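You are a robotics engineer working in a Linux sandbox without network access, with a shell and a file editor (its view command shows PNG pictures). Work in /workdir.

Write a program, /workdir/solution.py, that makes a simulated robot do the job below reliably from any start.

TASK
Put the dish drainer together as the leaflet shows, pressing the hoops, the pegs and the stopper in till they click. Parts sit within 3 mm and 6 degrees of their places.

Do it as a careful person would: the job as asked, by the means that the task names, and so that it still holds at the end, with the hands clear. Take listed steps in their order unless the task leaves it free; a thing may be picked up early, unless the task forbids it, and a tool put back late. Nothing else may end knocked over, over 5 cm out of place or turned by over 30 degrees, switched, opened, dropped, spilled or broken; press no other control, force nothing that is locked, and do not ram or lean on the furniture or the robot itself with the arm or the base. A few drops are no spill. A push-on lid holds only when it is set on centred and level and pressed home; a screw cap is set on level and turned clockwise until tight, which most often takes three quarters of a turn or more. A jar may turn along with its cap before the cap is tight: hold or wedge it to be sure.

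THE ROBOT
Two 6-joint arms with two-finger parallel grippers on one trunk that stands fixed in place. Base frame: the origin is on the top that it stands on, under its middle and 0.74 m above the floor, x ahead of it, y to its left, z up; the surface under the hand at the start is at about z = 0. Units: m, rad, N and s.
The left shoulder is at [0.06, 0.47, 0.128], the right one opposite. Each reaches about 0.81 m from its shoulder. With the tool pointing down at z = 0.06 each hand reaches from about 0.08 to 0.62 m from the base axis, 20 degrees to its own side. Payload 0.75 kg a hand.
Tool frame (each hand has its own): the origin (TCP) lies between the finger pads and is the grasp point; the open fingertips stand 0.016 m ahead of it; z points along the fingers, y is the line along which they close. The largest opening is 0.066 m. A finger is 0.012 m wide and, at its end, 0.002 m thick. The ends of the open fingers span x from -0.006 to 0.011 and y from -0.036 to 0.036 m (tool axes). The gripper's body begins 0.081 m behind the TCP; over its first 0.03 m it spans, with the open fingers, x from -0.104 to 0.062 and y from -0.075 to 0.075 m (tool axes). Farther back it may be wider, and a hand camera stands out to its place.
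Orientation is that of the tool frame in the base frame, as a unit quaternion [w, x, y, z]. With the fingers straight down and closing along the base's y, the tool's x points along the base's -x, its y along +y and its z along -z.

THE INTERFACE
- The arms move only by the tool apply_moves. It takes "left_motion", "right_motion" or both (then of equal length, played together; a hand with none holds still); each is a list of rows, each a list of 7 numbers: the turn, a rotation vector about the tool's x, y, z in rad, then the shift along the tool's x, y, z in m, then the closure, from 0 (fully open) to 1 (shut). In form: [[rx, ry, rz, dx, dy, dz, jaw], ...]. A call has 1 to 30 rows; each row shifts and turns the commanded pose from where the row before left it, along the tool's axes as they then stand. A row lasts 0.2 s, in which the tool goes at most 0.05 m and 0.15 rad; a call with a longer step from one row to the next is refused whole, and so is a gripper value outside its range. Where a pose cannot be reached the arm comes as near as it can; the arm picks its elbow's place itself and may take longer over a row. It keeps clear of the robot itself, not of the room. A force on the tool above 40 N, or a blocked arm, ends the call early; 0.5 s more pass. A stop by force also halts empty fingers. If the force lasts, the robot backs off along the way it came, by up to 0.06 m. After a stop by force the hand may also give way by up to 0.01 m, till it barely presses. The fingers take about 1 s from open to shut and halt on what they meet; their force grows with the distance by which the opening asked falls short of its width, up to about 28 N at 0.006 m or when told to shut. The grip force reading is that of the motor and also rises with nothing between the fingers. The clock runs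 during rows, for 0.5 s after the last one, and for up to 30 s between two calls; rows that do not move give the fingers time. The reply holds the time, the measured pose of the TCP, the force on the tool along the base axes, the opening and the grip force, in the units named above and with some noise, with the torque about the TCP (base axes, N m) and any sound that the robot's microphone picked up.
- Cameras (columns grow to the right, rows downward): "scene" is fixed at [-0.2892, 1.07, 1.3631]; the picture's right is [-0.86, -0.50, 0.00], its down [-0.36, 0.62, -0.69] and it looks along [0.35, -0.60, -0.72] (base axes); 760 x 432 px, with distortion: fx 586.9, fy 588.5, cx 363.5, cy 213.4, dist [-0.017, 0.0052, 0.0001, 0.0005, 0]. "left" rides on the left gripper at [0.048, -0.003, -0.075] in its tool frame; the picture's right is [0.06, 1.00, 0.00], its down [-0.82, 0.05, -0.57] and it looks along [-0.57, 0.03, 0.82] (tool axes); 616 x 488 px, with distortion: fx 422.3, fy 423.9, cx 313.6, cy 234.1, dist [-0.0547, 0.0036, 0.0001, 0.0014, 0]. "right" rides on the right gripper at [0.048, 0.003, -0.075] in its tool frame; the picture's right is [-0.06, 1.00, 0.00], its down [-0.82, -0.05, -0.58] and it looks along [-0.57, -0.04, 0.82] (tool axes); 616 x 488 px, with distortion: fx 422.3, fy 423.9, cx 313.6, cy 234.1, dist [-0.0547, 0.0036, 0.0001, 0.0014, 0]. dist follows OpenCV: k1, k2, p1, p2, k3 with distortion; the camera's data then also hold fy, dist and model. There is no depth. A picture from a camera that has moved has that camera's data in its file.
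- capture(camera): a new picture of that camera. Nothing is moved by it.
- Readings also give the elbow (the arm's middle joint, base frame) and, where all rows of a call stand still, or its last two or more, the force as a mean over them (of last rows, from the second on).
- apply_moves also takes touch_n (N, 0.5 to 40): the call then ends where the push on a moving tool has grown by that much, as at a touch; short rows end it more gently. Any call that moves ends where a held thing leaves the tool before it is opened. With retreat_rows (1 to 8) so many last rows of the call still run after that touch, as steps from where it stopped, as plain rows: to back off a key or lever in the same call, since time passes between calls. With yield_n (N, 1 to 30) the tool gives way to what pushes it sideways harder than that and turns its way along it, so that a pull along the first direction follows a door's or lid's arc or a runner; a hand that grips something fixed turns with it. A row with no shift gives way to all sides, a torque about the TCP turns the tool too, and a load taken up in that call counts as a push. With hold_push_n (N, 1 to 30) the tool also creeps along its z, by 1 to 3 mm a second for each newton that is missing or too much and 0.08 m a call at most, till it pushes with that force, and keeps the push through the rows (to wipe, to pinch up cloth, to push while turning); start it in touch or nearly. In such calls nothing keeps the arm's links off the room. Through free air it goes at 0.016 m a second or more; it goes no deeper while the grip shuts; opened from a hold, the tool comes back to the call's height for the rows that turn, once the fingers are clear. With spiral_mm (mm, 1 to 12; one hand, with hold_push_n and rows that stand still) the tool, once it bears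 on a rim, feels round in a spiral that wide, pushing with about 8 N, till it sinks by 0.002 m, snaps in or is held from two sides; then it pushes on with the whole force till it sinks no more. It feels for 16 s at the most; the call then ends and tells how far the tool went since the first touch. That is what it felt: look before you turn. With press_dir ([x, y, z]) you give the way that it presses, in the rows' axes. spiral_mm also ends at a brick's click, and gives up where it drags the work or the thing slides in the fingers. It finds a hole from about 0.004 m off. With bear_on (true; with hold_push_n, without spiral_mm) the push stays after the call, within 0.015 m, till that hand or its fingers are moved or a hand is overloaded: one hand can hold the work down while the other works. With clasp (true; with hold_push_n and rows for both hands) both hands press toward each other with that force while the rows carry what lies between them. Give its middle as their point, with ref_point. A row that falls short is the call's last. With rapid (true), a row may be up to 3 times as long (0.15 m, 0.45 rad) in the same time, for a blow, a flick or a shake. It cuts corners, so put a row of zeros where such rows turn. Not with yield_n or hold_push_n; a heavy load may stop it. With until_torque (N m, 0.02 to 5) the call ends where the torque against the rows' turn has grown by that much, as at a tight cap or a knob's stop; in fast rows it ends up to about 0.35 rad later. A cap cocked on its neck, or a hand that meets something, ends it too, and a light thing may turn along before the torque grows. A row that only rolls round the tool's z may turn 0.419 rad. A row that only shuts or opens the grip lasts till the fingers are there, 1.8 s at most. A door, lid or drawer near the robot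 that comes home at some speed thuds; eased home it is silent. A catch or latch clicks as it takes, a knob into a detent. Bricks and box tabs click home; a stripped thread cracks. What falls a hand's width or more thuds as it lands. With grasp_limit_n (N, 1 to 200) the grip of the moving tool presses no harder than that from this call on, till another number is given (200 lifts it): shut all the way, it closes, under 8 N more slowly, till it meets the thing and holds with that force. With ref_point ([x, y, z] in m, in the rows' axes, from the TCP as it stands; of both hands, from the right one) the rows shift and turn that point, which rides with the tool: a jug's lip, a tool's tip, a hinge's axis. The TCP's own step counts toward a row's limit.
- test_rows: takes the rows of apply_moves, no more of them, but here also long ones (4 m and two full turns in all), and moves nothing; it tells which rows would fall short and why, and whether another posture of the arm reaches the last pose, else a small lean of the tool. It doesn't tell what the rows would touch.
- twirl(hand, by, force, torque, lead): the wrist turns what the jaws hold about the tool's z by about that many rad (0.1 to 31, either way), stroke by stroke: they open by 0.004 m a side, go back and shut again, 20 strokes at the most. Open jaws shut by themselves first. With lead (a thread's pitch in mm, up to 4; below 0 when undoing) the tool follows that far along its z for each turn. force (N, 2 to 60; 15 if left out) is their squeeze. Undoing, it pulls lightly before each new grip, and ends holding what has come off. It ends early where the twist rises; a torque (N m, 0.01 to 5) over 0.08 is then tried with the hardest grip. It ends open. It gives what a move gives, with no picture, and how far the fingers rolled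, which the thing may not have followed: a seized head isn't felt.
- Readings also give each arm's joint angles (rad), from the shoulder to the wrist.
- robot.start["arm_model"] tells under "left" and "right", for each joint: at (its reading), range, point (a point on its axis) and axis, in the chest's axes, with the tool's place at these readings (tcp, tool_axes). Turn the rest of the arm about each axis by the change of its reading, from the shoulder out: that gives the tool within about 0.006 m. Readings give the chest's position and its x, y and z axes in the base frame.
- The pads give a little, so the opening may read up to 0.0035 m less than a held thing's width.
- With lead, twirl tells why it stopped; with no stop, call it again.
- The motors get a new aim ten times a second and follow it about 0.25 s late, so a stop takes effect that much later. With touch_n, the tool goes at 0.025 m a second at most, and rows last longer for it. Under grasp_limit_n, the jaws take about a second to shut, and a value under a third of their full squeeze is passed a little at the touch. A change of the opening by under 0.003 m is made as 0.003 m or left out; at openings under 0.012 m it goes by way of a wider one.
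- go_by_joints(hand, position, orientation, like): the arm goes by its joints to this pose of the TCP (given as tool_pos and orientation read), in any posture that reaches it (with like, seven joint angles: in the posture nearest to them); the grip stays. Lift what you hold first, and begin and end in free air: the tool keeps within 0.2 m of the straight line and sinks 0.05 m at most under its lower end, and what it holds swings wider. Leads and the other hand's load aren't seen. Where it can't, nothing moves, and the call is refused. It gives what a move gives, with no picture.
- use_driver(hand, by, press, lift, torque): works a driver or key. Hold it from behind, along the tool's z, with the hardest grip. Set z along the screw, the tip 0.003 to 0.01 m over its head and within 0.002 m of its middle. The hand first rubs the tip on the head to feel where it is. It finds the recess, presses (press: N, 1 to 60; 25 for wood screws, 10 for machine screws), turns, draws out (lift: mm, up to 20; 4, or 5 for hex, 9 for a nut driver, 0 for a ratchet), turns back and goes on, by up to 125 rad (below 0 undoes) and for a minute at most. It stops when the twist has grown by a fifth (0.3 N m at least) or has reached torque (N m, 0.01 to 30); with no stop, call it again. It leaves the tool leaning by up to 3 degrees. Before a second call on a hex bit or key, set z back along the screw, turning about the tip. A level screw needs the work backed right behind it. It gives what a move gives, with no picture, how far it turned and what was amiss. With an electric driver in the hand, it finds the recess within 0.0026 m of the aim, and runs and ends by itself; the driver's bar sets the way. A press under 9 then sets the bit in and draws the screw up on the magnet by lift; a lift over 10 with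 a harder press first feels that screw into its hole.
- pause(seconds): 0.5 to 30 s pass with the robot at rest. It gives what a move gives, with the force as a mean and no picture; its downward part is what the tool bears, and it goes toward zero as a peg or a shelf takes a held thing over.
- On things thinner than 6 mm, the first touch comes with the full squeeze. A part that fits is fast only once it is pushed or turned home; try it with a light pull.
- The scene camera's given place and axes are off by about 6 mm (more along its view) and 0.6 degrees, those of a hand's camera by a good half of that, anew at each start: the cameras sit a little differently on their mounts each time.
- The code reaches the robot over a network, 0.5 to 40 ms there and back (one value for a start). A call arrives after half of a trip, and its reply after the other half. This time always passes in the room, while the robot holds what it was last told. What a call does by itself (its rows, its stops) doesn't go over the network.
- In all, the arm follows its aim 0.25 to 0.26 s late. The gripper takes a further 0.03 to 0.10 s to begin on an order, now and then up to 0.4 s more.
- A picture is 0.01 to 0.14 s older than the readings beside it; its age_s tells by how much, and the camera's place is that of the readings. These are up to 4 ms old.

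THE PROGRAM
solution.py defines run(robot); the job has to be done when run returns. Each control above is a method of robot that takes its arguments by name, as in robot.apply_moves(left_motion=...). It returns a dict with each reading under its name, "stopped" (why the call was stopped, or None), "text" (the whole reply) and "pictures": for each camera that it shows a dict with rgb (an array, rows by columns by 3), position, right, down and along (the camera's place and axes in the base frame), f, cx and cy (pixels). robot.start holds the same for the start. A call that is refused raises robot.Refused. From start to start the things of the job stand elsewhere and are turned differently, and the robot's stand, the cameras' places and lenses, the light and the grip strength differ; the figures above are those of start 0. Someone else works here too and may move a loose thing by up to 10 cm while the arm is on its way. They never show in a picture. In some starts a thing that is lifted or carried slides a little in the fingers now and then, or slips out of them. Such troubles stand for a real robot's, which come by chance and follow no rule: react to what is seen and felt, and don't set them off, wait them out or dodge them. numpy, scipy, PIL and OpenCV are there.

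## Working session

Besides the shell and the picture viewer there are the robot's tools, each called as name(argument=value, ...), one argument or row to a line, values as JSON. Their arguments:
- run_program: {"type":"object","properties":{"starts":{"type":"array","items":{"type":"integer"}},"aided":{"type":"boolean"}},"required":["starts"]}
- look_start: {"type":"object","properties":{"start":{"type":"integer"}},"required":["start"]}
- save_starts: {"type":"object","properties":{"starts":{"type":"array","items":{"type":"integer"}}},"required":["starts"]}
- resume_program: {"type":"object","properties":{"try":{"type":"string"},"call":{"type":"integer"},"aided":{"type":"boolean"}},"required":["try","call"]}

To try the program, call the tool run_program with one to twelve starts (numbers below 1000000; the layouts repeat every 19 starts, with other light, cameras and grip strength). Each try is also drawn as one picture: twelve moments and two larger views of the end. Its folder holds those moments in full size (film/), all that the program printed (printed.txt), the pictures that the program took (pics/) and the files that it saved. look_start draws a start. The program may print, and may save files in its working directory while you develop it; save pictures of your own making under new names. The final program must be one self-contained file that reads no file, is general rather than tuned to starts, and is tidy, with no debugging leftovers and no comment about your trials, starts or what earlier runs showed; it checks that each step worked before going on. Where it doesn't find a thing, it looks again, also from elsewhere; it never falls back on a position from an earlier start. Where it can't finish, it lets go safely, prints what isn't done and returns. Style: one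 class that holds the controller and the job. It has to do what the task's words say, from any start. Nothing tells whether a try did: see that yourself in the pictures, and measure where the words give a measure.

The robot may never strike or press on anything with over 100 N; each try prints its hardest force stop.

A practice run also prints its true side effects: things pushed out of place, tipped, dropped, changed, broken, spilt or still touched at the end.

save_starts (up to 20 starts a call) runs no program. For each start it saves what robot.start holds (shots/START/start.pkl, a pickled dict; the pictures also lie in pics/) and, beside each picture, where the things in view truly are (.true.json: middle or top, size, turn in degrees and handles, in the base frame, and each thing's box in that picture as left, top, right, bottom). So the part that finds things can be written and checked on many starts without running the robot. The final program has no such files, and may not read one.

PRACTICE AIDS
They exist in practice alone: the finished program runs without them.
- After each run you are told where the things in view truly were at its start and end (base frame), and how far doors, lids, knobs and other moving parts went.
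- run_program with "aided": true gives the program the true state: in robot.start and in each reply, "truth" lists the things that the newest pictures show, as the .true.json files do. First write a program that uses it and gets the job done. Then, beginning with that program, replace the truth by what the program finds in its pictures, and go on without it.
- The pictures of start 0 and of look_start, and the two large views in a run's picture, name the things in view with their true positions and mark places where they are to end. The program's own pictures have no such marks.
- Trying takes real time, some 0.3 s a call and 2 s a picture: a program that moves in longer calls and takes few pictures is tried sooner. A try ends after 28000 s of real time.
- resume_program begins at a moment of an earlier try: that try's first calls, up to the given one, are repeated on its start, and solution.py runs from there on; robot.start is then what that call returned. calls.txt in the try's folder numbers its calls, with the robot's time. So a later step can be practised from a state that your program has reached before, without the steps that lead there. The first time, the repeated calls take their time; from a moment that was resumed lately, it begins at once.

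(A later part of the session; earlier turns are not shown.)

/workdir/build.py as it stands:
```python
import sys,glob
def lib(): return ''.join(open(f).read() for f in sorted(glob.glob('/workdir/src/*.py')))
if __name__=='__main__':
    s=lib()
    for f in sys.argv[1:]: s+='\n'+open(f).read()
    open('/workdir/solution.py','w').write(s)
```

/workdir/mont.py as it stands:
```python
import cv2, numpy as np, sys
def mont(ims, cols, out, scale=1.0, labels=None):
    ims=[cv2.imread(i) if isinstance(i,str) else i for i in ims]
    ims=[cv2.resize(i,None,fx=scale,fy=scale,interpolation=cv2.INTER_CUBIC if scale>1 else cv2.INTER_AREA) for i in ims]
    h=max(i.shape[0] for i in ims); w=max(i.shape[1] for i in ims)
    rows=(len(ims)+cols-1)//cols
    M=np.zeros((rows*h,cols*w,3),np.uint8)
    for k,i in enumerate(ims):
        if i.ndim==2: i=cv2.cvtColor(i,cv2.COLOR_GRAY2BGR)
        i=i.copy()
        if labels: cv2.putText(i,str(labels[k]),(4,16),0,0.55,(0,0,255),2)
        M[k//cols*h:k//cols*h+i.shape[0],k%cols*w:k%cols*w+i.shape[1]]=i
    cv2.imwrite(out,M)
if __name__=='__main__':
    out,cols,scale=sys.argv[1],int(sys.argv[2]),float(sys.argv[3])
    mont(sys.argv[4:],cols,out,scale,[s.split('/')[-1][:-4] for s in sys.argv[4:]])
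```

View /workdir/start0/pics/000_scene.png

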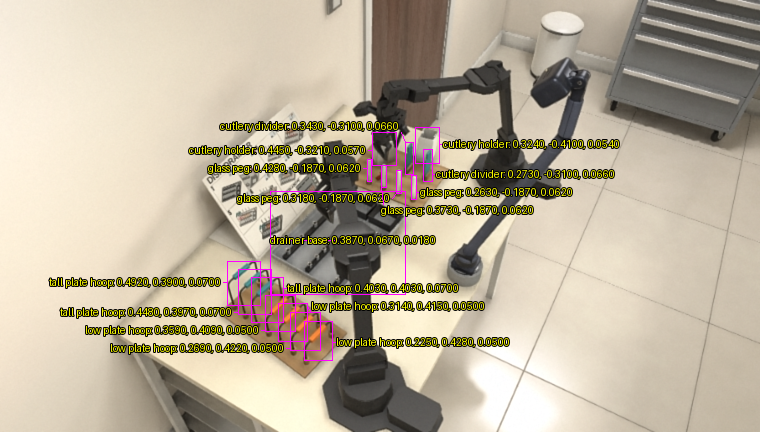

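```bash
cd /workdir && cat dev.py kin.py exp1.py an4.py an2.py fit0.py ba.py; ls runs/002_start0 runs/003_start6 runs/002_start0/pics | head -80
```

```text
import pickle
class Dev:
    def __init__(s,robot):
        s.r=robot; s.last=robot.start; s.log=[]; s.pics=[]
        s.cmd={h:read(robot.start,h) for h in('left','right')}
        s.jaw={'left':0.,'right':0.}
    def rows(s,h,M,v=0.03,w=0.12,jaw=None,n=None):
        M0=s.cmd[h]; rv=R2rv(M0[:3,:3].T@M[:3,:3]); d=M[:3,3]-M0[:3,3]
        if n is None: n=int(max(1,np.ceil(np.linalg.norm(d)/v),np.ceil(np.linalg.norm(rv)/w)))
        if jaw is not None: s.jaw[h]=jaw
        rows=[];Rc=M0[:3,:3]
        for i in range(n):
            rows.append([float(x) for x in (*(rv/n),*(Rc.T@d/n),s.jaw[h])]); Rc=Rc@rv2R(rv/n)
        return rows
    def go(s,h,p,R=None,v=0.03,w=0.12,jaw=None,wait=0,verbose=True,**kw):
        M=T(s.cmd[h][:3,:3] if R is None else R,p)
        q=ik(h,M)
        if q is None or q[2]<0.35 or q[4]>2.1 or abs(q[5])>2.95:
            print('unreachable',h,p,q); return None
        rows=s.rows(h,M,v,w,jaw)+[[0,0,0,0,0,0,s.jaw[h]]]*wait
        while rows:
            r=s.r.apply_moves(**{h+'_motion':rows[:30]},**kw); rows=rows[30:]
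        s.cmd[h]=M; s.last=r; A=read(r,h)
        s.log.append(dict(h=h,cmd=M,r={k:v for k,v in r.items() if k not in('pictures','text')}))
        if verbose: print(h,'t',r['t'],'cmd',np.round(M[:3,3],4),'err',np.round((A[:3,3]-M[:3,3])*1e3,1),np.round(np.degrees(R2rv(A[:3,:3]@M[:3,:3].T)),2),'F',r[h+'_wrist_force'],r[h+'_ft_torque'],'open',r[h+'_opening'],r[h+'_finger_force'],r['stopped'],[l for l in r['text'].split('\n') if not l.startswith(('t:','left','right','chest'))])
        return r
    def cap(s,c,tag=''):
        r=s.r.capture(camera=c); p=dict(r['pictures'][c]); p['cam']=c; p['tag']=tag; p['truth']=r.get('truth')
        p['r']={k:v for k,v in s.last.items() if k not in('pictures','text')}; p['cmd']=dict(s.cmd); p['nlog']=len(s.log)
        s.pics.append(p); return p
    def save(s):
        pickle.dump(dict(log=s.log,pics=s.pics),open('log.pkl','wb'))
import numpy as np
from scipy.spatial.transform import Rotation as Rot
def q2R(q): return Rot.from_quat([q[1],q[2],q[3],q[0]]).as_matrix()
DOWN=np.diag([-1.,1,-1])
def Rz(a): return Rot.from_euler('z',a,degrees=True).as_matrix()
def Ry(a): return Rot.from_euler('y',a,degrees=True).as_matrix()
def Rx(a): return Rot.from_euler('x',a,degrees=True).as_matrix()
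def rv2R(v): return Rot.from_rotvec(v).as_matrix()
def R2rv(R): return Rot.from_matrix(R).as_rotvec()
def T(R=None,p=None):
    M=np.eye(4)
    if R is not None: M[:3,:3]=R
    if p is not None: M[:3,3]=p
    return M
def inv(M): return T(M[:3,:3].T,-M[:3,:3].T@M[:3,3])
def _ry(a): c,s=np.cos(a),np.sin(a); return np.array([[c,0,s],[0,1,0],[-s,0,c]])
def _rz(a): c,s=np.cos(a),np.sin(a); return np.array([[c,-s,0],[s,c,0],[0,0,1]])
L1=np.hypot(0.3,0.06); A1=np.arctan2(0.06,0.3); L2=0.3; L3=0.1997
def shoulder(h): return np.array([0.06,0.47 if h=='left' else -0.47,0.128])
# own convention: q=(waist about +z, shoulder, elbow, roll, pitch, roll)
def fk(h,q):
    R=_rz(q[0]); p=shoulder(h).copy()
    R=R@_ry(q[1]); p=p+R@[0.06,0,0.3]
    R=R@_ry(q[2]); p=p+R@[0,0,L2]
    R=R@_rz(q[3])@_ry(q[4])@_rz(q[5]); p=p+R@[0,0,L3]
    return T(R,p)
def ik(h,M):
    w=M[:3,3]-L3*M[:3,2]-shoulder(h); r=np.hypot(w[0],w[1]); d=np.linalg.norm(w)
    c=(d*d-L1*L1-L2*L2)/(2*L1*L2)
    if abs(c)>1: return None
    e=np.arccos(c); q0=np.arctan2(w[1],w[0])
    q1=np.arctan2(r,w[2])-np.arctan2(L2*np.sin(e),L1+L2*np.cos(e))-A1; q2=e+A1
    W=(_rz(q0)@_ry(q1+q2)).T@M[:3,:3]
    q4=np.arccos(np.clip(W[2,2],-1,1)); q3=np.arctan2(W[1,2],W[0,2]); q5=np.arctan2(W[2,1],-W[2,0])
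    return np.array([q0,q1,q2,q3,q4,q5])
def read(r,h): return T(q2R(r[h+'_orientation']),r[h+'_tool_pos'])
def run(robot):
    d=Dev(robot)
    try: exp(d,robot)
    finally: d.save()
def exp(d,robot):
    tr={t['name']:t for t in robot.start['truth']}
    c=np.array(tr['drainer base']['centre']); c[2]=0
    home={'left':[0.25,0.33,0.27],'right':[0.25,-0.33,0.27]}
    for h in('left','right'): d.go(h,home[h],DOWN)
    d.cap('scene')
    rng=np.random.default_rng(1)
    X=T(np.c_[[0,1,0],[-.819,0,-.574],[-.574,0,.819]],[.048,0,-.075])
    for h in('left','right'):
        k=0
        while k<22:
            R=Rot.from_rotvec(np.r_[rng.normal(size=2)*0.25,0]).as_matrix()@Rz(rng.uniform(-150,150))@DOWN
            tgt=c+np.r_[rng.uniform(-.1,.1,2),0.02]
            dist=rng.uniform(0.16,0.36)
            C=R@X[:3,:3]; cp=tgt-dist*(R@np.array([-.42,0,.907])); p=cp-R@X[:3,3]
            q=ik(h,T(R,p))
            if q is None or q[2]<0.5 or q[4]>2.05 or abs(q[5])>2.7 or p[2]<0.09 or p[0]<0.17 or p[0]>0.36 or p[1]<-0.08 or p[1]>0.2: continue
            if abs(q[5]-ik(h,d.cmd[h])[5])>2.0: continue
            if (p+R@[0,0,-.2])[0]<0.13: continue
            d.go(h,p,R,wait=2); d.cap(h,'base'); k+=1
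        d.go(h,d.cmd[h][:3,3]*[1,1,0]+[0,0,0.25]); 
        d.go(h,d.cmd[h][:3,3],Rz(90 if h=='right' else -90)@DOWN)
        d.go(h,home[h],DOWN)
    # small steps
    h='right'; p0=np.array([0.3,-0.05,0.15]); d.go(h,p0+[0,0,.1],DOWN); d.go(h,p0,DOWN)
    for ax in range(3):
        for o in [1,2,3,4,5,6,7,8,7,6,5,4,3,2,1,0,-1,-2,-3,-4,-2,0]:
            p=p0.copy(); p[ax]+=o*1.5e-3; d.go(h,p)
    for j in [0,0.25,0.5,0.7,0.8,0.9,1.0]:
        d.go(h,p0,jaw=j,wait=3); d.cap(h,'jaw')
    # look at the right gripper with the left camera
    d.go(h,[0.27,-0.05,0.2],DOWN,jaw=0.0)
    Rl=Rz(-90)@Ry(-45)@DOWN
    d.go('left',[0.27,0.25,0.26],Rz(-90)@DOWN); d.go('left',[0.27,0.16,0.24],Rl)
    for yaw,j in [(0,0),(45,0),(90,0),(90,0.8),(135,0),(180,0),(90,0),(0,0),(-45,0),(-90,0)]:
        d.go(h,[0.27,-0.05,0.2],Rz(yaw)@DOWN,jaw=j,wait=3); d.cap('left','grip')
from ba import *
import pickle, kin
from mont import mont
exec(open('an2.py').read().split("g,Ms=pickle")[1].split("\n",1)[1].split("for h,s in")[0])
CAL={'left':(np.array([0.31,-0.04,0.22,-3.24,-2.12,1.84])*DEG,np.r_[np.array([0.18,-0.37,-1.8])*MM,np.array([-0.09,-0.16,0.05])*DEG]),
'right':(np.array([-0.47,-0.49,0.83,0.38,-0.07,3.05])*DEG,np.r_[np.array([4.03,2.19,-3.69])*MM,np.array([-0.12,-0.33,0.05])*DEG])}
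CAL['left'][0][0]+=(0.75-0.42)*DEG*0+0.7*DEG
def truecam(p):
    h=p['cam']; X=MOUNT(1 if h=='left' else -1); v=View(p); q=kin.ik(h,v.read@inv(X)); return kin.fk(h,q+CAL[h][0])@nudge(X,CAL[h][1])
def truetool(r,h): return kin.fk(h,kin.ik(h,kin.read(r,h))+CAL[h][0])
if __name__=='__main__':
    L=pickle.load(open('runs/003_start6/log.pkl','rb'))
    G=[p for p in L['pics'] if p['tag']=='grip']; ims=[]
    for i,ax in ((0,0),(5,0),(9,1),(3,1)):
        p=G[i]; v=View(p); M=inv(truecam(p))@truetool(p['r'],'right'); res=0.0003
        a=np.arange(-.12,.12,res); z=np.arange(-.2,.04,res); A,Z=np.meshgrid(a,z); P=np.zeros(A.shape+(3,)); P[...,ax]=A; P[...,2]=Z
        if ax==0: P[...,1]=0
        uv=v.project(at(M,P)).astype(np.float32); im=cv2.remap(p['rgb'],uv,None,cv2.INTER_CUBIC)[:,:,::-1]; im=(255*(im/255.)**0.6).astype(np.uint8).copy()
        for t in np.arange(-.12,.121,.02):
            x=int((t+.12)/res); cv2.line(im,(x,0),(x,800),(255,200,0) if abs(t)>1e-6 else (0,0,255),1); cv2.putText(im,'%d'%round(t*1e3),(x+2,790),0,.45,(0,0,200))
        for t in np.arange(-.2,.041,.02):
            y=int((t+.2)/res); cv2.line(im,(0,y),(800,y),(255,200,0) if abs(t)>1e-6 else (0,0,255),1); cv2.putText(im,'%d'%round(t*1e3),(2,y-2),0,.45,(0,0,200))
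        ims.append(im); print(inv(M)[:3,3])
    mont(ims,2,'v/a.png')
from ba import *
import pickle, kin
from scipy.optimize import least_squares
np.set_printoptions(precision=2,suppress=True,linewidth=200)
L=pickle.load(open('runs/003_start6/log.pkl','rb'))
P=[p for p in L['pics'] if p['tag']=='base']; V=[View(p) for p in P]
g,Ms=pickle.load(open('Ms2.pkl','rb'))
def MOUNT(s):
    al=unit(np.array([-0.5735,s*0.0346,0.8185])); r=np.array([s*0.06,0.9982,0]); r=unit(r-al*(r@al))
    return pose(np.c_[r,np.cross(al,r),al],[0.0479,-s*0.003,-0.0748])
def chain(h,q):
    R=kin._rz(q[0]); p=kin.shoulder(h).copy(); ax=[EZ,R[:,1]]; pt=[p,p]
    R=R@kin._ry(q[1]); p=p+R@[0.06,0,0.3]; ax.append(R[:,1]); pt.append(p)
    R=R@kin._ry(q[2]); p=p+R@[0,0,0.3]; ax.append(R[:,2]); pt.append(p)
    R=R@kin._rz(q[3]); ax.append(R[:,1]); pt.append(p); R=R@kin._ry(q[4]); ax.append(R[:,2]); pt.append(p); R=R@kin._rz(q[5])
    return np.array(ax),np.array(pt),pose(R,p+R@[0,0,kin.L3])
def torque(h,q):
    ax,pt,M=chain(h,q); masses=[(1,0.8,pt[1]+0.7*(pt[2]-pt[1])),(2,0.75,pt[2]+0.6*(pt[3]-pt[2])),(4,0.1,at(M,[0,0,-0.16])),(5,0.6,at(M,[-0.012,0,-0.095]))]
    return np.array([sum(ax[j]@np.cross(c-pt[j],[0,0,-9.81*m]) for i,m,c in masses if i>=j) for j in range(6)])
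for h,s in(('left',1),('right',-1)):
    I=[i for i,p in enumerate(P) if p['cam']==h]; X=MOUNT(s)
    Q=[kin.ik(h,V[i].read@inv(X)) for i in I]; Tq=[torque(h,q) for q in Q]
    lag=[Q[k]-kin.ik(h,P[i]['cmd'][h]) for k,i in enumerate(I)]
    def res(x,mode):
        B=flat(.255+x[0],.068+x[1],83*DEG+x[2],x[21]); out=[]
        for k,i in enumerate(I):
            dq=x[3:9]+x[15:21]*Tq[k]*('c' in mode)+x[23:29]*np.tanh(Tq[k]/0.03)*('b' in mode)+x[29:35]*np.tanh(lag[k]/0.002)*('l' in mode)
            C=kin.fk(h,Q[k]+dq)@nudge(X,x[9:15]); M=Ms[i].copy(); M[:3,3]*=1+x[22]
            out.append(gap(B@inv(M),C)*np.r_[1e3,1e3,1e3,5/DEG,5/DEG,5/DEG])
        return np.r_[np.ravel(out),x[:3]/[.001,.001,.01]*.5,x[3:9]/.05*.5,x[9:15]/np.r_[.004,.004,.004,.008,.008,.008]*.5,x[15:21]/.1*.5,x[21]/.001,x[22]/.05,x[23:35]/.02*.5]
    for mode in ('','c','cb','cbl'):
        r=least_squares(res,np.zeros(35),args=(mode,),loss='soft_l1',x_scale=.01); x=r.x; e=r.fun[:6*len(I)].reshape(-1,6)/[1,1,1,5,5,5]
        print(h,mode,'rms',e.std(0),'\n  base',x[:2]*1e3,x[2]/DEG,x[21]*1e3,'scale',x[22],'off deg',x[3:9]/DEG,'mount',x[9:12]*1e3,x[12:15]/DEG,'\n  comp mrad/Nm',x[15:21]*1e3,'back',x[23:29]*1e3,'lag',x[29:35]*1e3)
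        if mode=='cb': print(np.c_[e,Tq])
exec(open('src/a_geo.py').read()); exec(open('src/b_shape.py').read())
class View:
    def __init__(self,p):
        self.p=p; self.rgb=p['rgb']; self.h,self.w=self.rgb.shape[:2]
        f=cv2.GaussianBlur(self.rgb.astype(np.float32),(0,0),0.7)
        self.ch=np.ascontiguousarray((f@TINTS.T).transpose(2,0,1))
        U,_,V=np.linalg.svd(np.c_[p['right'],p['down'],p['along']]); self.read=pose(U@V,p['position'])
        self.free=np.ones((self.h,self.w),bool)
    def project(self,Pc):
        p=self.p; z=np.maximum(Pc[...,2],1e-3); x=Pc[...,0]/z; y=Pc[...,1]/z; k1,k2,p1,p2,k3=p['dist']; r2=np.minimum(x*x+y*y,3); g=1+r2*(k1+r2*(k2+r2*k3))
        return np.stack([p['f']*(x*g+2*p1*x*y+p2*(r2+2*x*x))+p['cx'],p['fy']*(y*g+p1*(r2+2*y*y)+2*p2*x*y)+p['cy']],-1)
    def samples(self,S,M,others=(),margin=3):
        eye=inv(M)[:3,3]; P,t,b=S.seen_from(eye); Pc=at(M,P); uv=self.project(Pc)
        ok=(Pc[:,2]>0.02)&(uv[:,0]>margin)&(uv[:,0]<self.w-1-margin)&(uv[:,1]>margin)&(uv[:,1]<self.h-1-margin)
        k=np.flatnonzero(ok); k=k[self.free[uv[k,1].astype(int),uv[k,0].astype(int)]]
        k=k[~S.hides(eye,P[k])]
        for S2,M2 in others: 
            I=inv(M2); k=k[~S2.hides(I[:3,3],at(I,Pc[k]),1*MM)]
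        R=M[:3,:3]; tt=self.project(Pc[k]+1e-4*t[k]@R.T)-uv[k]; n=unit(tt)@np.array([[0,1],[-1,0]])
        bb=np.sum((self.project(Pc[k]+1e-4*b[k]@R.T)-uv[k])*n,1)
        n*=np.where(bb<0,-1,1)[:,None]
        return k,Pc[k],uv[k],n,np.abs(bb)>1e-9
    def measure(self,S,k,uv,n,signed,reach):
        s=np.arange(-reach-1.5,reach+1.6,0.5); t=n@np.array([[0,1],[-1,0]])
        G=(uv[:,None,None]+s[None,None,:,None]*n[:,None,None]+np.array([-1.,0,1])[None,:,None,None]*t[:,None,None]).astype(np.float32)
        prof=np.zeros((len(k),len(s)),np.float32); tint=S.edges[k,9].astype(int)
        for c in np.unique(tint):
            m=tint==c; g=G[m].reshape(-1,len(s),2)
            prof[m]=cv2.remap(self.ch[c],g,None,cv2.INTER_CUBIC,borderMode=cv2.BORDER_REPLICATE).reshape(-1,3,len(s)).mean(1)
        g=prof[:,2:]-prof[:,:-2]; g=np.where(signed[:,None],g,np.abs(g)); s=s[1:-1]
        mid=g[:,1:-1]; peak=(mid>=g[:,:-2])&(mid>g[:,2:])&(mid>1.5)
        sc=np.where(peak,np.minimum(mid,12+0.15*mid)*np.exp(-0.5*(s[1:-1]/(0.7*reach))**2),0); j=sc.argmax(1); i=np.arange(len(k))
        a,b,c=g[i,j],g[i,j+1],g[i,j+2]; d=s[j+1]+0.25*(a-c)/np.minimum(a-2*b+c,-1e-6)
        return np.where(sc[i,j]>0,d,0),np.where(sc[i,j]>0,b,0)
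    def jac(self,Pc,uv,n,o):
        Jp=np.stack([np.sum((self.project(Pc+1e-5*e)-uv)*n,1)/1e-5 for e in np.eye(3)],1)
        return np.c_[Jp,np.cross(Pc-o,Jp)]
    def fit(self,S,M,info=None,M0=None,reaches=(10,7,5,3,2,2),others=()):
        M0=M if M0 is None else M0; info=np.diag([1e2]*3+[1e1]*3) if info is None else info
        for reach in reaches:
            k,Pc,uv,n,sg=self.samples(S,M,others)
            if len(k)<6: return M,0,0,None
            d,st=self.measure(S,k,uv,n,sg,reach); J=self.jac(Pc,uv,n,M[:3,3]); w0=np.minimum(st/10,1)**2; x=np.zeros(6); e=gap(M0,M)
            for c in (0.6*reach,0.35*reach,0.2*reach,0.2*reach):
                w=w0/(1+((d-J@x)/c)**2)**2; H=J.T@(J*w[:,None]); x=np.linalg.solve(H+info,J.T@(w*d)+info@e)
            M=nudge(M,x)
        r=d-J@x; good=(st>2.5)&(np.abs(r)<1)
        self.lastfit=(k,uv,n,d,w,r,st)
        return M,good.mean(),good.sum(),H
    def coarse(self,S,M,span=70,rolls=(-6,-3,0,3,6),scales=(0.95,1,1.05),others=()):
        k,Pc,uv,n,sg=self.samples(S,M,others,margin=-0*span); q=2
        g=cv2.GaussianBlur(self.ch[0],(0,0),1.2); gx=cv2.Sobel(g,cv2.CV_32F,1,0)/8; gy=cv2.Sobel(g,cv2.CV_32F,0,1)/8; mag=np.hypot(gx,gy)
        maps=[]; pad=span//q+30
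        for o in range(16):
            c=(gx*np.cos(o*np.pi/8)+gy*np.sin(o*np.pi/8))/(mag+1e-3); r=np.maximum(c,0)**6*mag/(mag+5)*self.free
            r=cv2.GaussianBlur(r.astype(np.float32),(0,0),2.0)[::q,::q]; maps.append(np.pad(r-r.mean(),pad))
        best=[];sp=span//q; c0=uv.mean(0)
        for a in rolls:
            for s in scales:
                R2=rot(EZ*a*DEG)[:2,:2]; u2=(uv-c0)@R2.T*s+c0; n2=n@R2.T; ob=np.round(np.arctan2(n2[:,1],n2[:,0])/(np.pi/8)).astype(int)%16
                acc=np.zeros((2*sp+1,2*sp+1),np.float32); ij=np.round(u2/q).astype(int)+pad
                for (x,y),o,sgn in zip(ij,ob,sg):
                    if not sgn or x<sp or y<sp: continue
                    w=maps[o][y-sp:y+sp+1,x-sp:x+sp+1]
                    if w.shape==acc.shape: acc+=w
                y,x=np.unravel_index(acc.argmax(),acc.shape); best.append((acc.max(),u2+q*np.array([x-sp,y-sp])))
        best.sort(key=lambda b:-b[0]); out=[]
        for sc,u2 in best[:3]:
            Mx=M
            for it in range(3):
                P2=at(Mx@inv(M),Pc); u=self.project(P2); J=np.vstack([self.jac(P2,u,np.tile(e,(len(u),1)),np.zeros(3)) for e in np.eye(2)]); r=(u2-u).T.ravel()
                x=np.linalg.solve(J.T@J/len(u)+np.diag([1/0.003**2]*3+[1/0.05**2]*3),J.T@r/len(u)-0); Mx=pose(rot(x[3:]),x[:3])@Mx
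            out.append(Mx)
        return out
    def draw(self,S,M,im=None,z=2,others=(),col=(0,255,0)):
        if im is None: im=cv2.resize(self.rgb[:,:,::-1],None,fx=z,fy=z,interpolation=cv2.INTER_CUBIC)
        k,Pc,uv,n,sg=self.samples(S,M,others)
        for u,m in zip(uv,n):
            t=np.array([-m[1],m[0]])*1.0; a=((u-t+0.5)*z-0.5)*16; b=((u+t+0.5)*z-0.5)*16
            cv2.line(im,tuple(a.astype(int).tolist()),tuple(b.astype(int).tolist()),col,1,cv2.LINE_AA,4)
        return im
def open_mask(v):
    m=np.ones((v.h,v.w),np.uint8)
    if v.p['cam']=='left':
        cv2.fillPoly(m,[np.array([[0,170],[180,128],[192,180],[70,488],[0,488]]),np.array([[616,200],[460,142],[437,192],[535,488],[616,488]])],0)
    else:
        cv2.fillPoly(m,[np.array([[0,215],[172,152],[192,200],[90,488],[0,488]]),np.array([[616,175],[455,138],[440,190],[552,488],[616,488]])],0)
    v.free=m>0
BASE0=dict(pu=-0.146,pp=0.066,pv=0.084,hu=-0.150,hp=0.035,hv1=0.0,hv2=-0.102,sz=0.030,pz=0.030,hr=0.0032,pr=0.0043,hR=0.007,pR=0.0075,hc=0.002,pc=0.0015,
  rw=0.007,rz=0.016,fz=0.004,re=0.012,pe=0.015,du=0.127,dv=0.097,dz=0.014,dr=0.0095,dR=0.0145,dc=0.0015,ku=0.129,kv1=0.018,kv2=-0.072,ka=0.031,kb=0.040,kw=0.003,kz=0.036,
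  ru=0.18,rv=0.13,rimz=0.02)
def base_shape(g):
    g=type('G',(),g); S=Shape()
    for v,u0,p,n,r,R,z,c,e in ((g.pv,g.pu,g.pp,4,g.pr,g.pR,g.pz,g.pc,g.pe),(g.hv1,g.hu,g.hp,7,g.hr,g.hR,g.sz,g.hc,g.re),(g.hv2,g.hu,g.hp,7,g.hr,g.hR,g.sz,g.hc,g.re)):
        a,b=u0-e,u0+p*(n-1)+e
        S.box((a,v-g.rw,0),(b,v+g.rw,g.rz))
        S.frame(((b-a)/2,g.rw),g.rz,(30,2),-1,group='railtop',centre=((a+b)/2,v),cut=0.001)
        S.frame(((b-a)/2,g.rw),g.fz,(30,2),-1,group='railfoot',centre=((a+b)/2,v),cut=0.001)
        for i in range(n):
            u=u0+p*i
            S.rod((u,v,g.rz),(u,v,z-c-0.0005),R,0); S.ring((u,v,z-c),r,12,-1,group='hole'); S.ring((u,v,z),R,16,1,group='ring')
    S.rod((g.du,g.dv,0),(g.du,g.dv,g.dz-g.dc-0.0005),g.dR,0); S.ring((g.du,g.dv,g.dz-g.dc),g.dr,20,-1,group='hole'); S.ring((g.du,g.dv,g.dz),g.dR,24,1,group='ring')
    for v in (g.kv1,g.kv2):
        for s in (1,-1):
            S.box((g.ku+s*g.ka,v-g.kb,0),(g.ku+s*(g.ka-g.kw),v+g.kb,g.kz-0.001)); S.box((g.ku-g.ka,v+s*g.kb,0),(g.ku+g.ka,v+s*(g.kb-g.kw),g.kz-0.001))
        S.frame((g.ka,g.kb),g.kz,(8,10),-1,group='ktop',centre=(g.ku,v),cut=0.002)
        S.frame((g.ka,g.kb),g.fz,(8,10),-1,group='kfoot',centre=(g.ku,v),cut=0.002)
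        S.frame((g.ka-g.kw,g.kb-g.kw),g.fz,(8,10),1,group='kin',centre=(g.ku,v),cut=0.002)
    S.frame((g.ru,g.rv),g.rimz,(30,22),-1,group='rim',cut=0.02)
    return S
from fit0 import *
def ba(views,Ms,shape,g,fixed=(),sched=(12,12,9,9,6,6,4,4,3,3,2,2),others=None,prior=0.004,pinfo=None):
    names=[k for k in g if k not in fixed]; g=dict(g); Ms=list(Ms)
    for reach in sched:
        S=shape(g); Sd=[shape({**g,k:g[k]+1e-5}) for k in names]; data=[]
        for i,(v,M) in enumerate(zip(views,Ms)):
            k,Pc,uv,n,sg=v.samples(S,M,others[i] if others else ()); d,st=v.measure(S,k,uv,n,sg,reach); J=v.jac(Pc,uv,n,M[:3,3]); eye=inv(M)[:3,3]
            Jg=np.stack([np.sum((v.project(at(M,s.seen_from(eye)[0][k]))-uv)*n,1)/1e-5 for s in Sd],1)
            data.append((d,np.minimum(st/10,1)**2,J,Jg,S.groups[k],st))
        xg=np.zeros(len(names)); xs=[np.zeros(6) for v in views]
        for c in (0.8*reach,0.5*reach,0.3*reach,0.3*reach):
            H=np.eye(len(names))/prior**2; b=np.zeros(len(names)); keep=[]
            for (d,w0,J,Jg,_,_),x in zip(data,xs):
                w=w0/(1+((d-J@x-Jg@xg)/c)**2)**2; A=np.linalg.inv(J.T@(J*w[:,None])+(np.diag([1e3]*3+[1e2]*3) if pinfo is None else pinfo)); Bm=J.T@(Jg*w[:,None]); bj=J.T@(w*d)
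                H+=Jg.T@(Jg*w[:,None])-Bm.T@A@Bm; b+=Jg.T@(w*d)-Bm.T@A@bj; keep.append((A,Bm,bj))
            xg=np.linalg.solve(H,b); xs=[A@(bj-Bm@xg) for A,Bm,bj in keep]
        Ms=[nudge(M,x) for M,x in zip(Ms,xs)]
        for k,x in zip(names,xg): g[k]+=x
    r=np.concatenate([d-J@x-Jg@xg for (d,w0,J,Jg,_,_),x in zip(data,xs)]); G=np.concatenate([D[4] for D in data]); st=np.concatenate([D[5] for D in data])
    for n in np.unique(G):
        m=(G==n); ok=m&(st>2.5)&(abs(r)<1); print(n,m.sum(),'inl %.2f'%(ok.sum()/m.sum()),'mean %.2f sd %.2f'%(r[ok].mean(),r[ok].std()),'st',np.median(st[ok]).round(1))
    sd=dict(zip(names,np.sqrt(np.diag(np.linalg.inv(H)))))
    print(' '.join('%s=%.2f'%(k,g[k]*1e3)+('(%.2f)'%(sd[k]*1e3) if k in sd and sd[k]>2e-4 else '') for k in g))
    return g,Ms
runs/002_start0:
calls.txt
film
film.png
log.pkl
pics
printed.txt
solution.py

runs/002_start0/pics:
000_left.json
000_left.png
000_right.json
000_right.png
000_scene.json
000_scene.png
002_right.json
002_right.png
004_left.json
004_left.png
006_left.json
006_left.png
009_left.json
009_left.png
011_left.json
011_left.png
013_left.json
013_left.png
015_left.json
015_left.png
017_left.json
017_left.png
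020_left.json
020_left.png
022_left.json
022_left.png
023_scene.json
023_scene.png
025_right.json
025_right.png
027_right.json
027_right.png
030_right.json
030_right.png

runs/003_start6:
calls.txt
film
film.png
log.pkl
pics
printed.txt
solution.py
```

```bash
cd /workdir && ls shots/0 shots/0/* v; python3 - <<'E'
import json,glob,pickle
for s in range(19):
    T={}
    for f in sorted(glob.glob(f'shots/{s}/**/*.true.json',recursive=True)):
        d=json.load(open(f))
        if s==0 and 'scene' in f: print(json.dumps(d)[:1500])
E
```

```text
shots/0/start.pkl

shots/0:
pics
start.pkl

shots/0/pics:
000_left.json
000_left.png
000_left.true.json
000_right.json
000_right.png
000_right.true.json
000_scene.json
000_scene.png
000_scene.true.json

v:
a.png
b.png
c.png
s0.png
scenes.png
{"time_s": 0.0, "things": [{"name": "drainer base", "centre": [0.387, 0.067, 0.018], "size": [0.36, 0.26, 0.036], "yaw": -94.0, "tilt": 0, "foot_top_z": [0.0, 0.036], "box": [270, 191, 405, 294]}, {"name": "cutlery holder", "centre": [0.324, -0.41, 0.054], "size": [0.054, 0.072, 0.095], "yaw": 9.0, "tilt": 10, "foot_top_z": [0.0, 0.107], "box": [415, 127, 439, 163]}, {"name": "cutlery divider", "centre": [0.343, -0.31, 0.066], "size": [0.047, 0.008, 0.114], "yaw": -90.0, "tilt": 0, "foot_top_z": [0.009, 0.123], "box": [405, 142, 413, 174]}, {"name": "cutlery holder", "centre": [0.445, -0.321, 0.057], "size": [0.054, 0.072, 0.095], "yaw": 139.0, "tilt": 0, "foot_top_z": [0.009, 0.104], "box": [372, 132, 396, 165]}, {"name": "cutlery divider", "centre": [0.273, -0.31, 0.066], "size": [0.047, 0.008, 0.114], "yaw": -90.0, "tilt": 0, "foot_top_z": [0.009, 0.123], "box": [423, 149, 432, 181]}, {"name": "tall plate hoop", "centre": [0.492, 0.39, 0.07], "size": [0.012, 0.108, 0.122], "yaw": -8.0, "tilt":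 0, "foot_top_z": [0.009, 0.131], "box": [227, 261, 260, 305]}, {"name": "tall plate hoop", "centre": [0.448, 0.397, 0.07], "size": [0.012, 0.108, 0.122], "yaw": -8.0, "tilt": 0, "foot_top_z": [0.009, 0.131], "box": [238, 269, 271, 314]}, {"name": "tall plate hoop", "centre": [0.403, 0.403, 0.07], "size": [0.012, 0.108, 0.122], "yaw": -8.0, "tilt": 0, "foot_top_z": [0.009, 0.131], "box": [251, 277, 283, 322]}, {"name": "low plate hoop", "centre": [0.359, 0.409, 0.05], "size": [0.012, 
```

```bash
cd /workdir && python3 - <<'E'
import json,glob,pickle,numpy as np,cv2
T={}
for s in range(19):
    things={}
    L=[]
    for f in sorted(glob.glob(f'shots/{s}/pics/*.true.json')):
        d=json.load(open(f))
        for t in d['things']:
            key=(t['name'],tuple(t['centre']))
            if key not in things: things[key]=t
    T[s]=list(things.values())
pickle.dump(T,open('truth19.pkl','wb'))
import itertools
ims=[]
for s in range(19):
    im=np.full((380,560,3),255,np.uint8)
    f=lambda x,y:(int(280-y*500),int(360-x*500))
    for t in T[s]:
        c=np.array(t['centre'][:2]); a=np.radians(t['yaw']); R=np.array([[np.cos(a),-np.sin(a)],[np.sin(a),np.cos(a)]]); h=np.array(t['size'][:2])/2
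        P=[c+R@(h*k) for k in ((1,1),(1,-1),(-1,-1),(-1,1))]
        n=t['name']; col=(0,0,255) if 'stop' in n else (0,140,255) if 'low' in n else (160,160,0) if 'tall' in n or 'div' in n else (90,90,90)
        cv2.polylines(im,[np.array([f(*p) for p in P])],True,col,1)
        if 'base' in n:
            cv2.circle(im,f(*(c+R@[.135,.093])),7,(0,0,255),1)
            for i in range(4): cv2.circle(im,f(*(c+R@[-.145+.066*i,.085])),3,(0,0,0),1)
            for i in range(7):
                for y in(0,-.1): cv2.circle(im,f(*(c+R@[-.15+.035*i,y])),2,(0,140,255),1)
    for y in(.47,-.47): cv2.circle(im,f(.06,y),25,(0,0,0),1); cv2.circle(im,f(.06,y),280,(200,200,200),1)
    cv2.circle(im,f(0,0),22,(0,0,0),1)
    cv2.putText(im,str(s)+' n=%d'%len(T[s]),(5,20),0,.7,(0,0,255),2); ims.append(im)
from mont import mont
mont(ims,4,'v/a.png',0.85)
print(sorted(set(t['name'] for s in T for t in T[s])))
E
```

```text
['cutlery divider', 'cutlery holder', 'drain stopper', 'drainer base', 'glass peg', 'low plate hoop', 'tall plate hoop']
```

View /workdir/v/a.png

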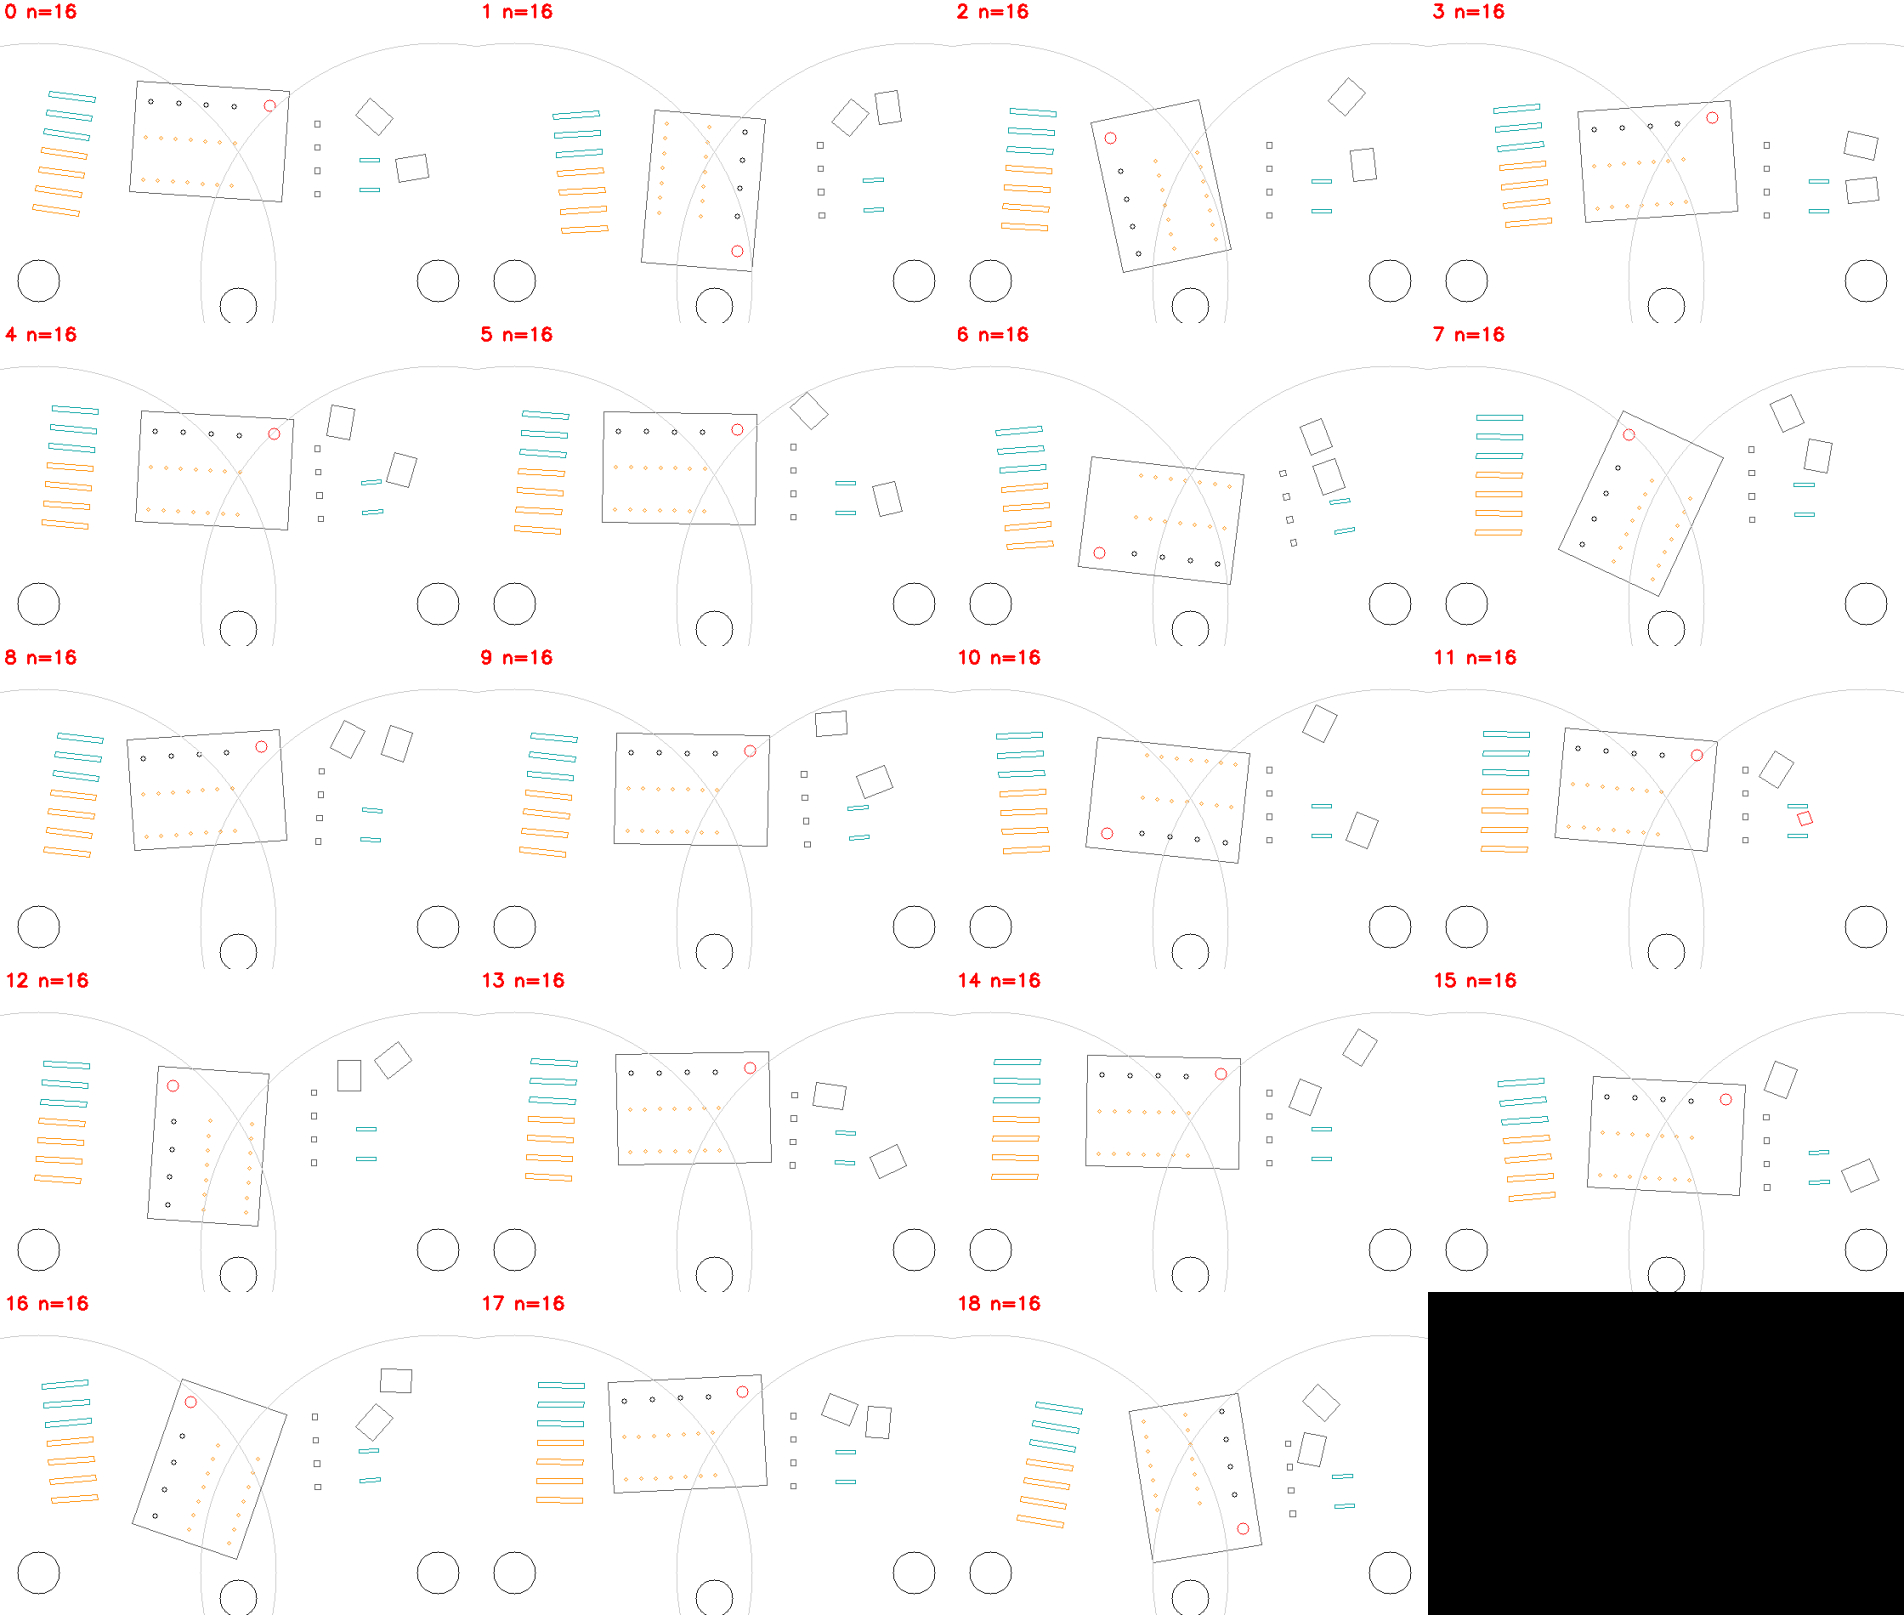

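```bash
cd /workdir && python3 - <<'E'
from off import *
for s in range(19):
    S=pickle.load(open(f'shots/{s}/start.pkl','rb'))
    if s==0: print(S.keys()); print(S['arm_model']['left'] if isinstance(S['arm_model'],dict) else S['arm_model']); print(S['text'])
    print(s,S['chest position'],np.round(S['chest axes'],4).tolist()[0],S['left_tool_pos'],S['right_tool_pos'],[ (k,round(p['f'],1)) for k,p in S['pictures'].items()], np.round(S['pictures']['scene']['position'],2))
E
```

```text
dict_keys(['stopped', 'text', 't', 'left_tool_pos', 'left_orientation', 'left_wrist_force', 'left_ft_torque', 'left_opening', 'left_finger_force', 'left_joint angles', 'left_elbow', 'right_tool_pos', 'right_orientation', 'right_wrist_force', 'right_ft_torque', 'right_opening', 'right_finger_force', 'right_joint angles', 'right_elbow', 'chest position', 'chest axes', 'pictures', 'arm_model'])
{'at': [0.88523, 0.19303, 0.0, 1.28125, 0.00192, 1.68075, 0.88541], 'range': [[-3.05433, 3.05433], [-1.81514, 1.22173], [0.0, 0.0], [0.03491, 3.10669], [-3.05433, 3.05433], [-1.8326, 2.19911], [-3.05433, 3.05433]], 'point': [[0.06, 0.47, -0.048], [0.06, 0.47, 0.0], [0.06, 0.47, 0.0], [0.1334, 0.3802, 0.283], [0.2595, 0.2261, 0.3023], [0.3225, 0.1491, 0.312], [0.3214, 0.15, 0.2072]], 'axis': [[0.0, 0.0, -1.0], [0.7741, 0.6331, 0.0], [0.0, 0.0, 0.0], [0.7741, 0.6331, 0.0], [-0.6302, 0.7705, -0.0964], [0.7742, 0.633, -0.0018], [0.0099, -0.0092, 0.9999]], 'slides': [False, False, False, False, False, False, False], 'tcp': [0.3206, 0.1509, 0.1122], 'tool_axes': [[-1.0, -0.0007, 0.0091], [-0.0007, 1.0, 0.0092], [-0.0091, 0.0092, -0.9999]]}
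t: 0.0
left_tool_pos: [0.3205, 0.1511, 0.2401]
left_orientation: [-0.004, -0.001, 1.0, 0.004]
left_wrist_force: [-0.3, -0.1, 0.2]
left_ft_torque: [0.01, 0.04, 0.01]
left_opening: 0.066
left_finger_force: 0.0
left_joint angles: [0.885, 0.194, 0.0, 1.281, 0.002, 1.681, 0.885]
left_elbow: [0.133, 0.3799, 0.411]
right_tool_pos: [0.3286, -0.1326, 0.2397]
right_orientation: [-0.004, -0.001, 1.0, -0.006]
right_wrist_force: [-0.6, -0.2, 0.0]
right_ft_torque: [-0.05, -0.01, 0.04]
right_opening: 0.066
right_finger_force: 0.0
right_joint angles: [0.901, 0.265, 0.0, 1.18, -0.002, 1.71, 0.897]
right_elbow: [0.1449, -0.363, 0.402]
chest position: [0.0002, 0.0, 0.128]
chest axes: [[1.0, 0.0004, 0.0], [-0.0004, 1.0, 0.0], [0.0, 0.0, 1.0]]
0 [0.0002, 0.0, 0.128] [1.0, 0.0004, 0.0] [0.3205, 0.1511, 0.2401] [0.3286, -0.1326, 0.2397] [('scene', 586.9), ('right', 422.3), ('left', 422.3)] [-0.29  1.07  1.36]
1 [-0.0001, 0.0, 0.128] [1.0, 0.0004, 0.0] [0.3281, 0.1334, 0.24] [0.3135, -0.1652, 0.2834] [('scene', 586.9), ('right', 422.3), ('left', 422.3)] [-0.68  0.89  1.28]
2 [0.0001, 0.0002, 0.1279] [1.0, 0.0004, 0.0] [0.3202, 0.1526, 0.2844] [0.3357, -0.1137, 0.2402] [('scene', 586.9), ('right', 422.3), ('left', 422.3)] [-0.32  1.17  1.28]
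3 [0.0, -0.0001, 0.1282] [1.0, 0.0004, 0.0] [0.3348, 0.1166, 0.2398] [0.2948, -0.197, 0.2717] [('scene', 586.9), ('right', 422.3), ('left', 422.3)] [-0.51  0.82  1.45]
4 [0.0001, 0.0001, 0.1281] [1.0, 0.0004, 0.0] [0.3108, 0.1714, 0.2894] [0.2788, -0.0806, 0.2694] [('scene', 586.9), ('right', 422.3), ('left', 422.3)] [-0.48  0.8   1.46]
5 [-0.0, 0.0, 0.1281] [1.0, 0.0004, 0.0] [0.321, 0.15, 0.2866] [0.3448, -0.0816, 0.239] [('scene', 586.9), ('right', 422.3), ('left', 422.3)] [-0.31 -1.35  0.99]
6 [0.0001, 0.0, 0.128] [1.0, 0.0, 0.0] [0.3109, 0.1708, 0.2404] [0.3323, -0.1234, 0.24] [('scene', 481.3), ('right', 422.3), ('left', 422.3)] [-0.1   0.21  1.04]
7 [-0.0, -0.0, 0.128] [1.0, 0.0, 0.0] [0.303, 0.1835, 0.2407] [0.3255, -0.1397, 0.2395] [('scene', 586.9), ('right', 422.3), ('left', 422.3)] [-0.2   0.62  1.2 ]
8 [-0.0, 0.0001, 0.128] [1.0, 0.0004, 0.0] [0.3253, 0.141, 0.2398] [0.3391, -0.1038, 0.2402] [('scene', 586.9), ('right', 422.3), ('left', 422.3)] [-0.55  0.88  1.4 ]
9 [-0.0001, 0.0, 0.1279] [1.0, 0.0, 0.0] [0.3251, 0.1416, 0.2658] [0.3356, -0.1138, 0.2713] [('scene', 496.7), ('right', 422.3), ('left', 422.3)] [-0.13  0.58  0.78]
10 [-0.0001, -0.0001, 0.128] [1.0, 0.0, 0.0] [0.314, 0.1646, 0.2409] [0.2769, -0.087, 0.2847] [('scene', 586.9), ('right', 422.3), ('left', 422.3)] [-0.2   0.9   0.97]
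11 [0.0, -0.0001, 0.1281] [1.0, 0.0004, 0.0] [0.3061, 0.1789, 0.2408] [0.3372, -0.109, 0.2394] [('scene', 586.9), ('right', 422.3), ('left', 422.3)] [-0.26  1.05  1.43]
12 [0.0001, 0.0, 0.1279] [1.0, 0.0004, 0.0] [0.3199, 0.1533, 0.2406] [0.3349, -0.1156, 0.2397] [('scene', 586.9), ('right', 422.3), ('left', 422.3)] [-0.61  1.04  1.26]
13 [-0.0002, -0.0003, 0.128] [1.0, 0.0004, 0.0] [0.3111, 0.1706, 0.2411] [0.3375, -0.1074, 0.2401] [('scene', 423.2), ('right', 422.3), ('left', 422.3)] [0.11 0.57 0.89]
14 [-0.0, 0.0, 0.1281] [1.0, 0.0, 0.0] [0.3564, 0.2197, 0.241] [0.3338, -0.1195, 0.2667] [('scene', 586.9), ('right', 422.3), ('left', 422.3)] [-0.31  0.78  1.06]
15 [0.0001, 0.0, 0.1279] [1.0, 0.0, 0.0] [0.3321, 0.125, 0.2688] [0.3074, -0.1763, 0.2401] [('scene', 586.9), ('right', 422.3), ('left', 422.3)] [-0.25  0.89  1.51]
16 [-0.0, 0.0001, 0.128] [1.0, 0.0004, 0.0] [0.3263, 0.1383, 0.2405] [0.2682, -0.1113, 0.2852] [('scene', 586.9), ('right', 422.3), ('left', 422.3)] [-0.61 -1.47  1.54]
17 [-0.0, -0.0001, 0.1279] [1.0, 0.0, 0.0] [0.2732, 0.0998, 0.2796] [0.3254, -0.1388, 0.2401] [('scene', 586.9), ('right', 422.3), ('left', 422.3)] [-0.48  0.87  1.38]
18 [-0.0, 0.0, 0.128] [1.0, 0.0, 0.0] [0.3391, 0.1024, 0.2401] [0.3171, -0.1588, 0.2719] [('scene', 586.9), ('right', 422.3), ('left', 422.3)] [-0.31  0.65  1.13]
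```

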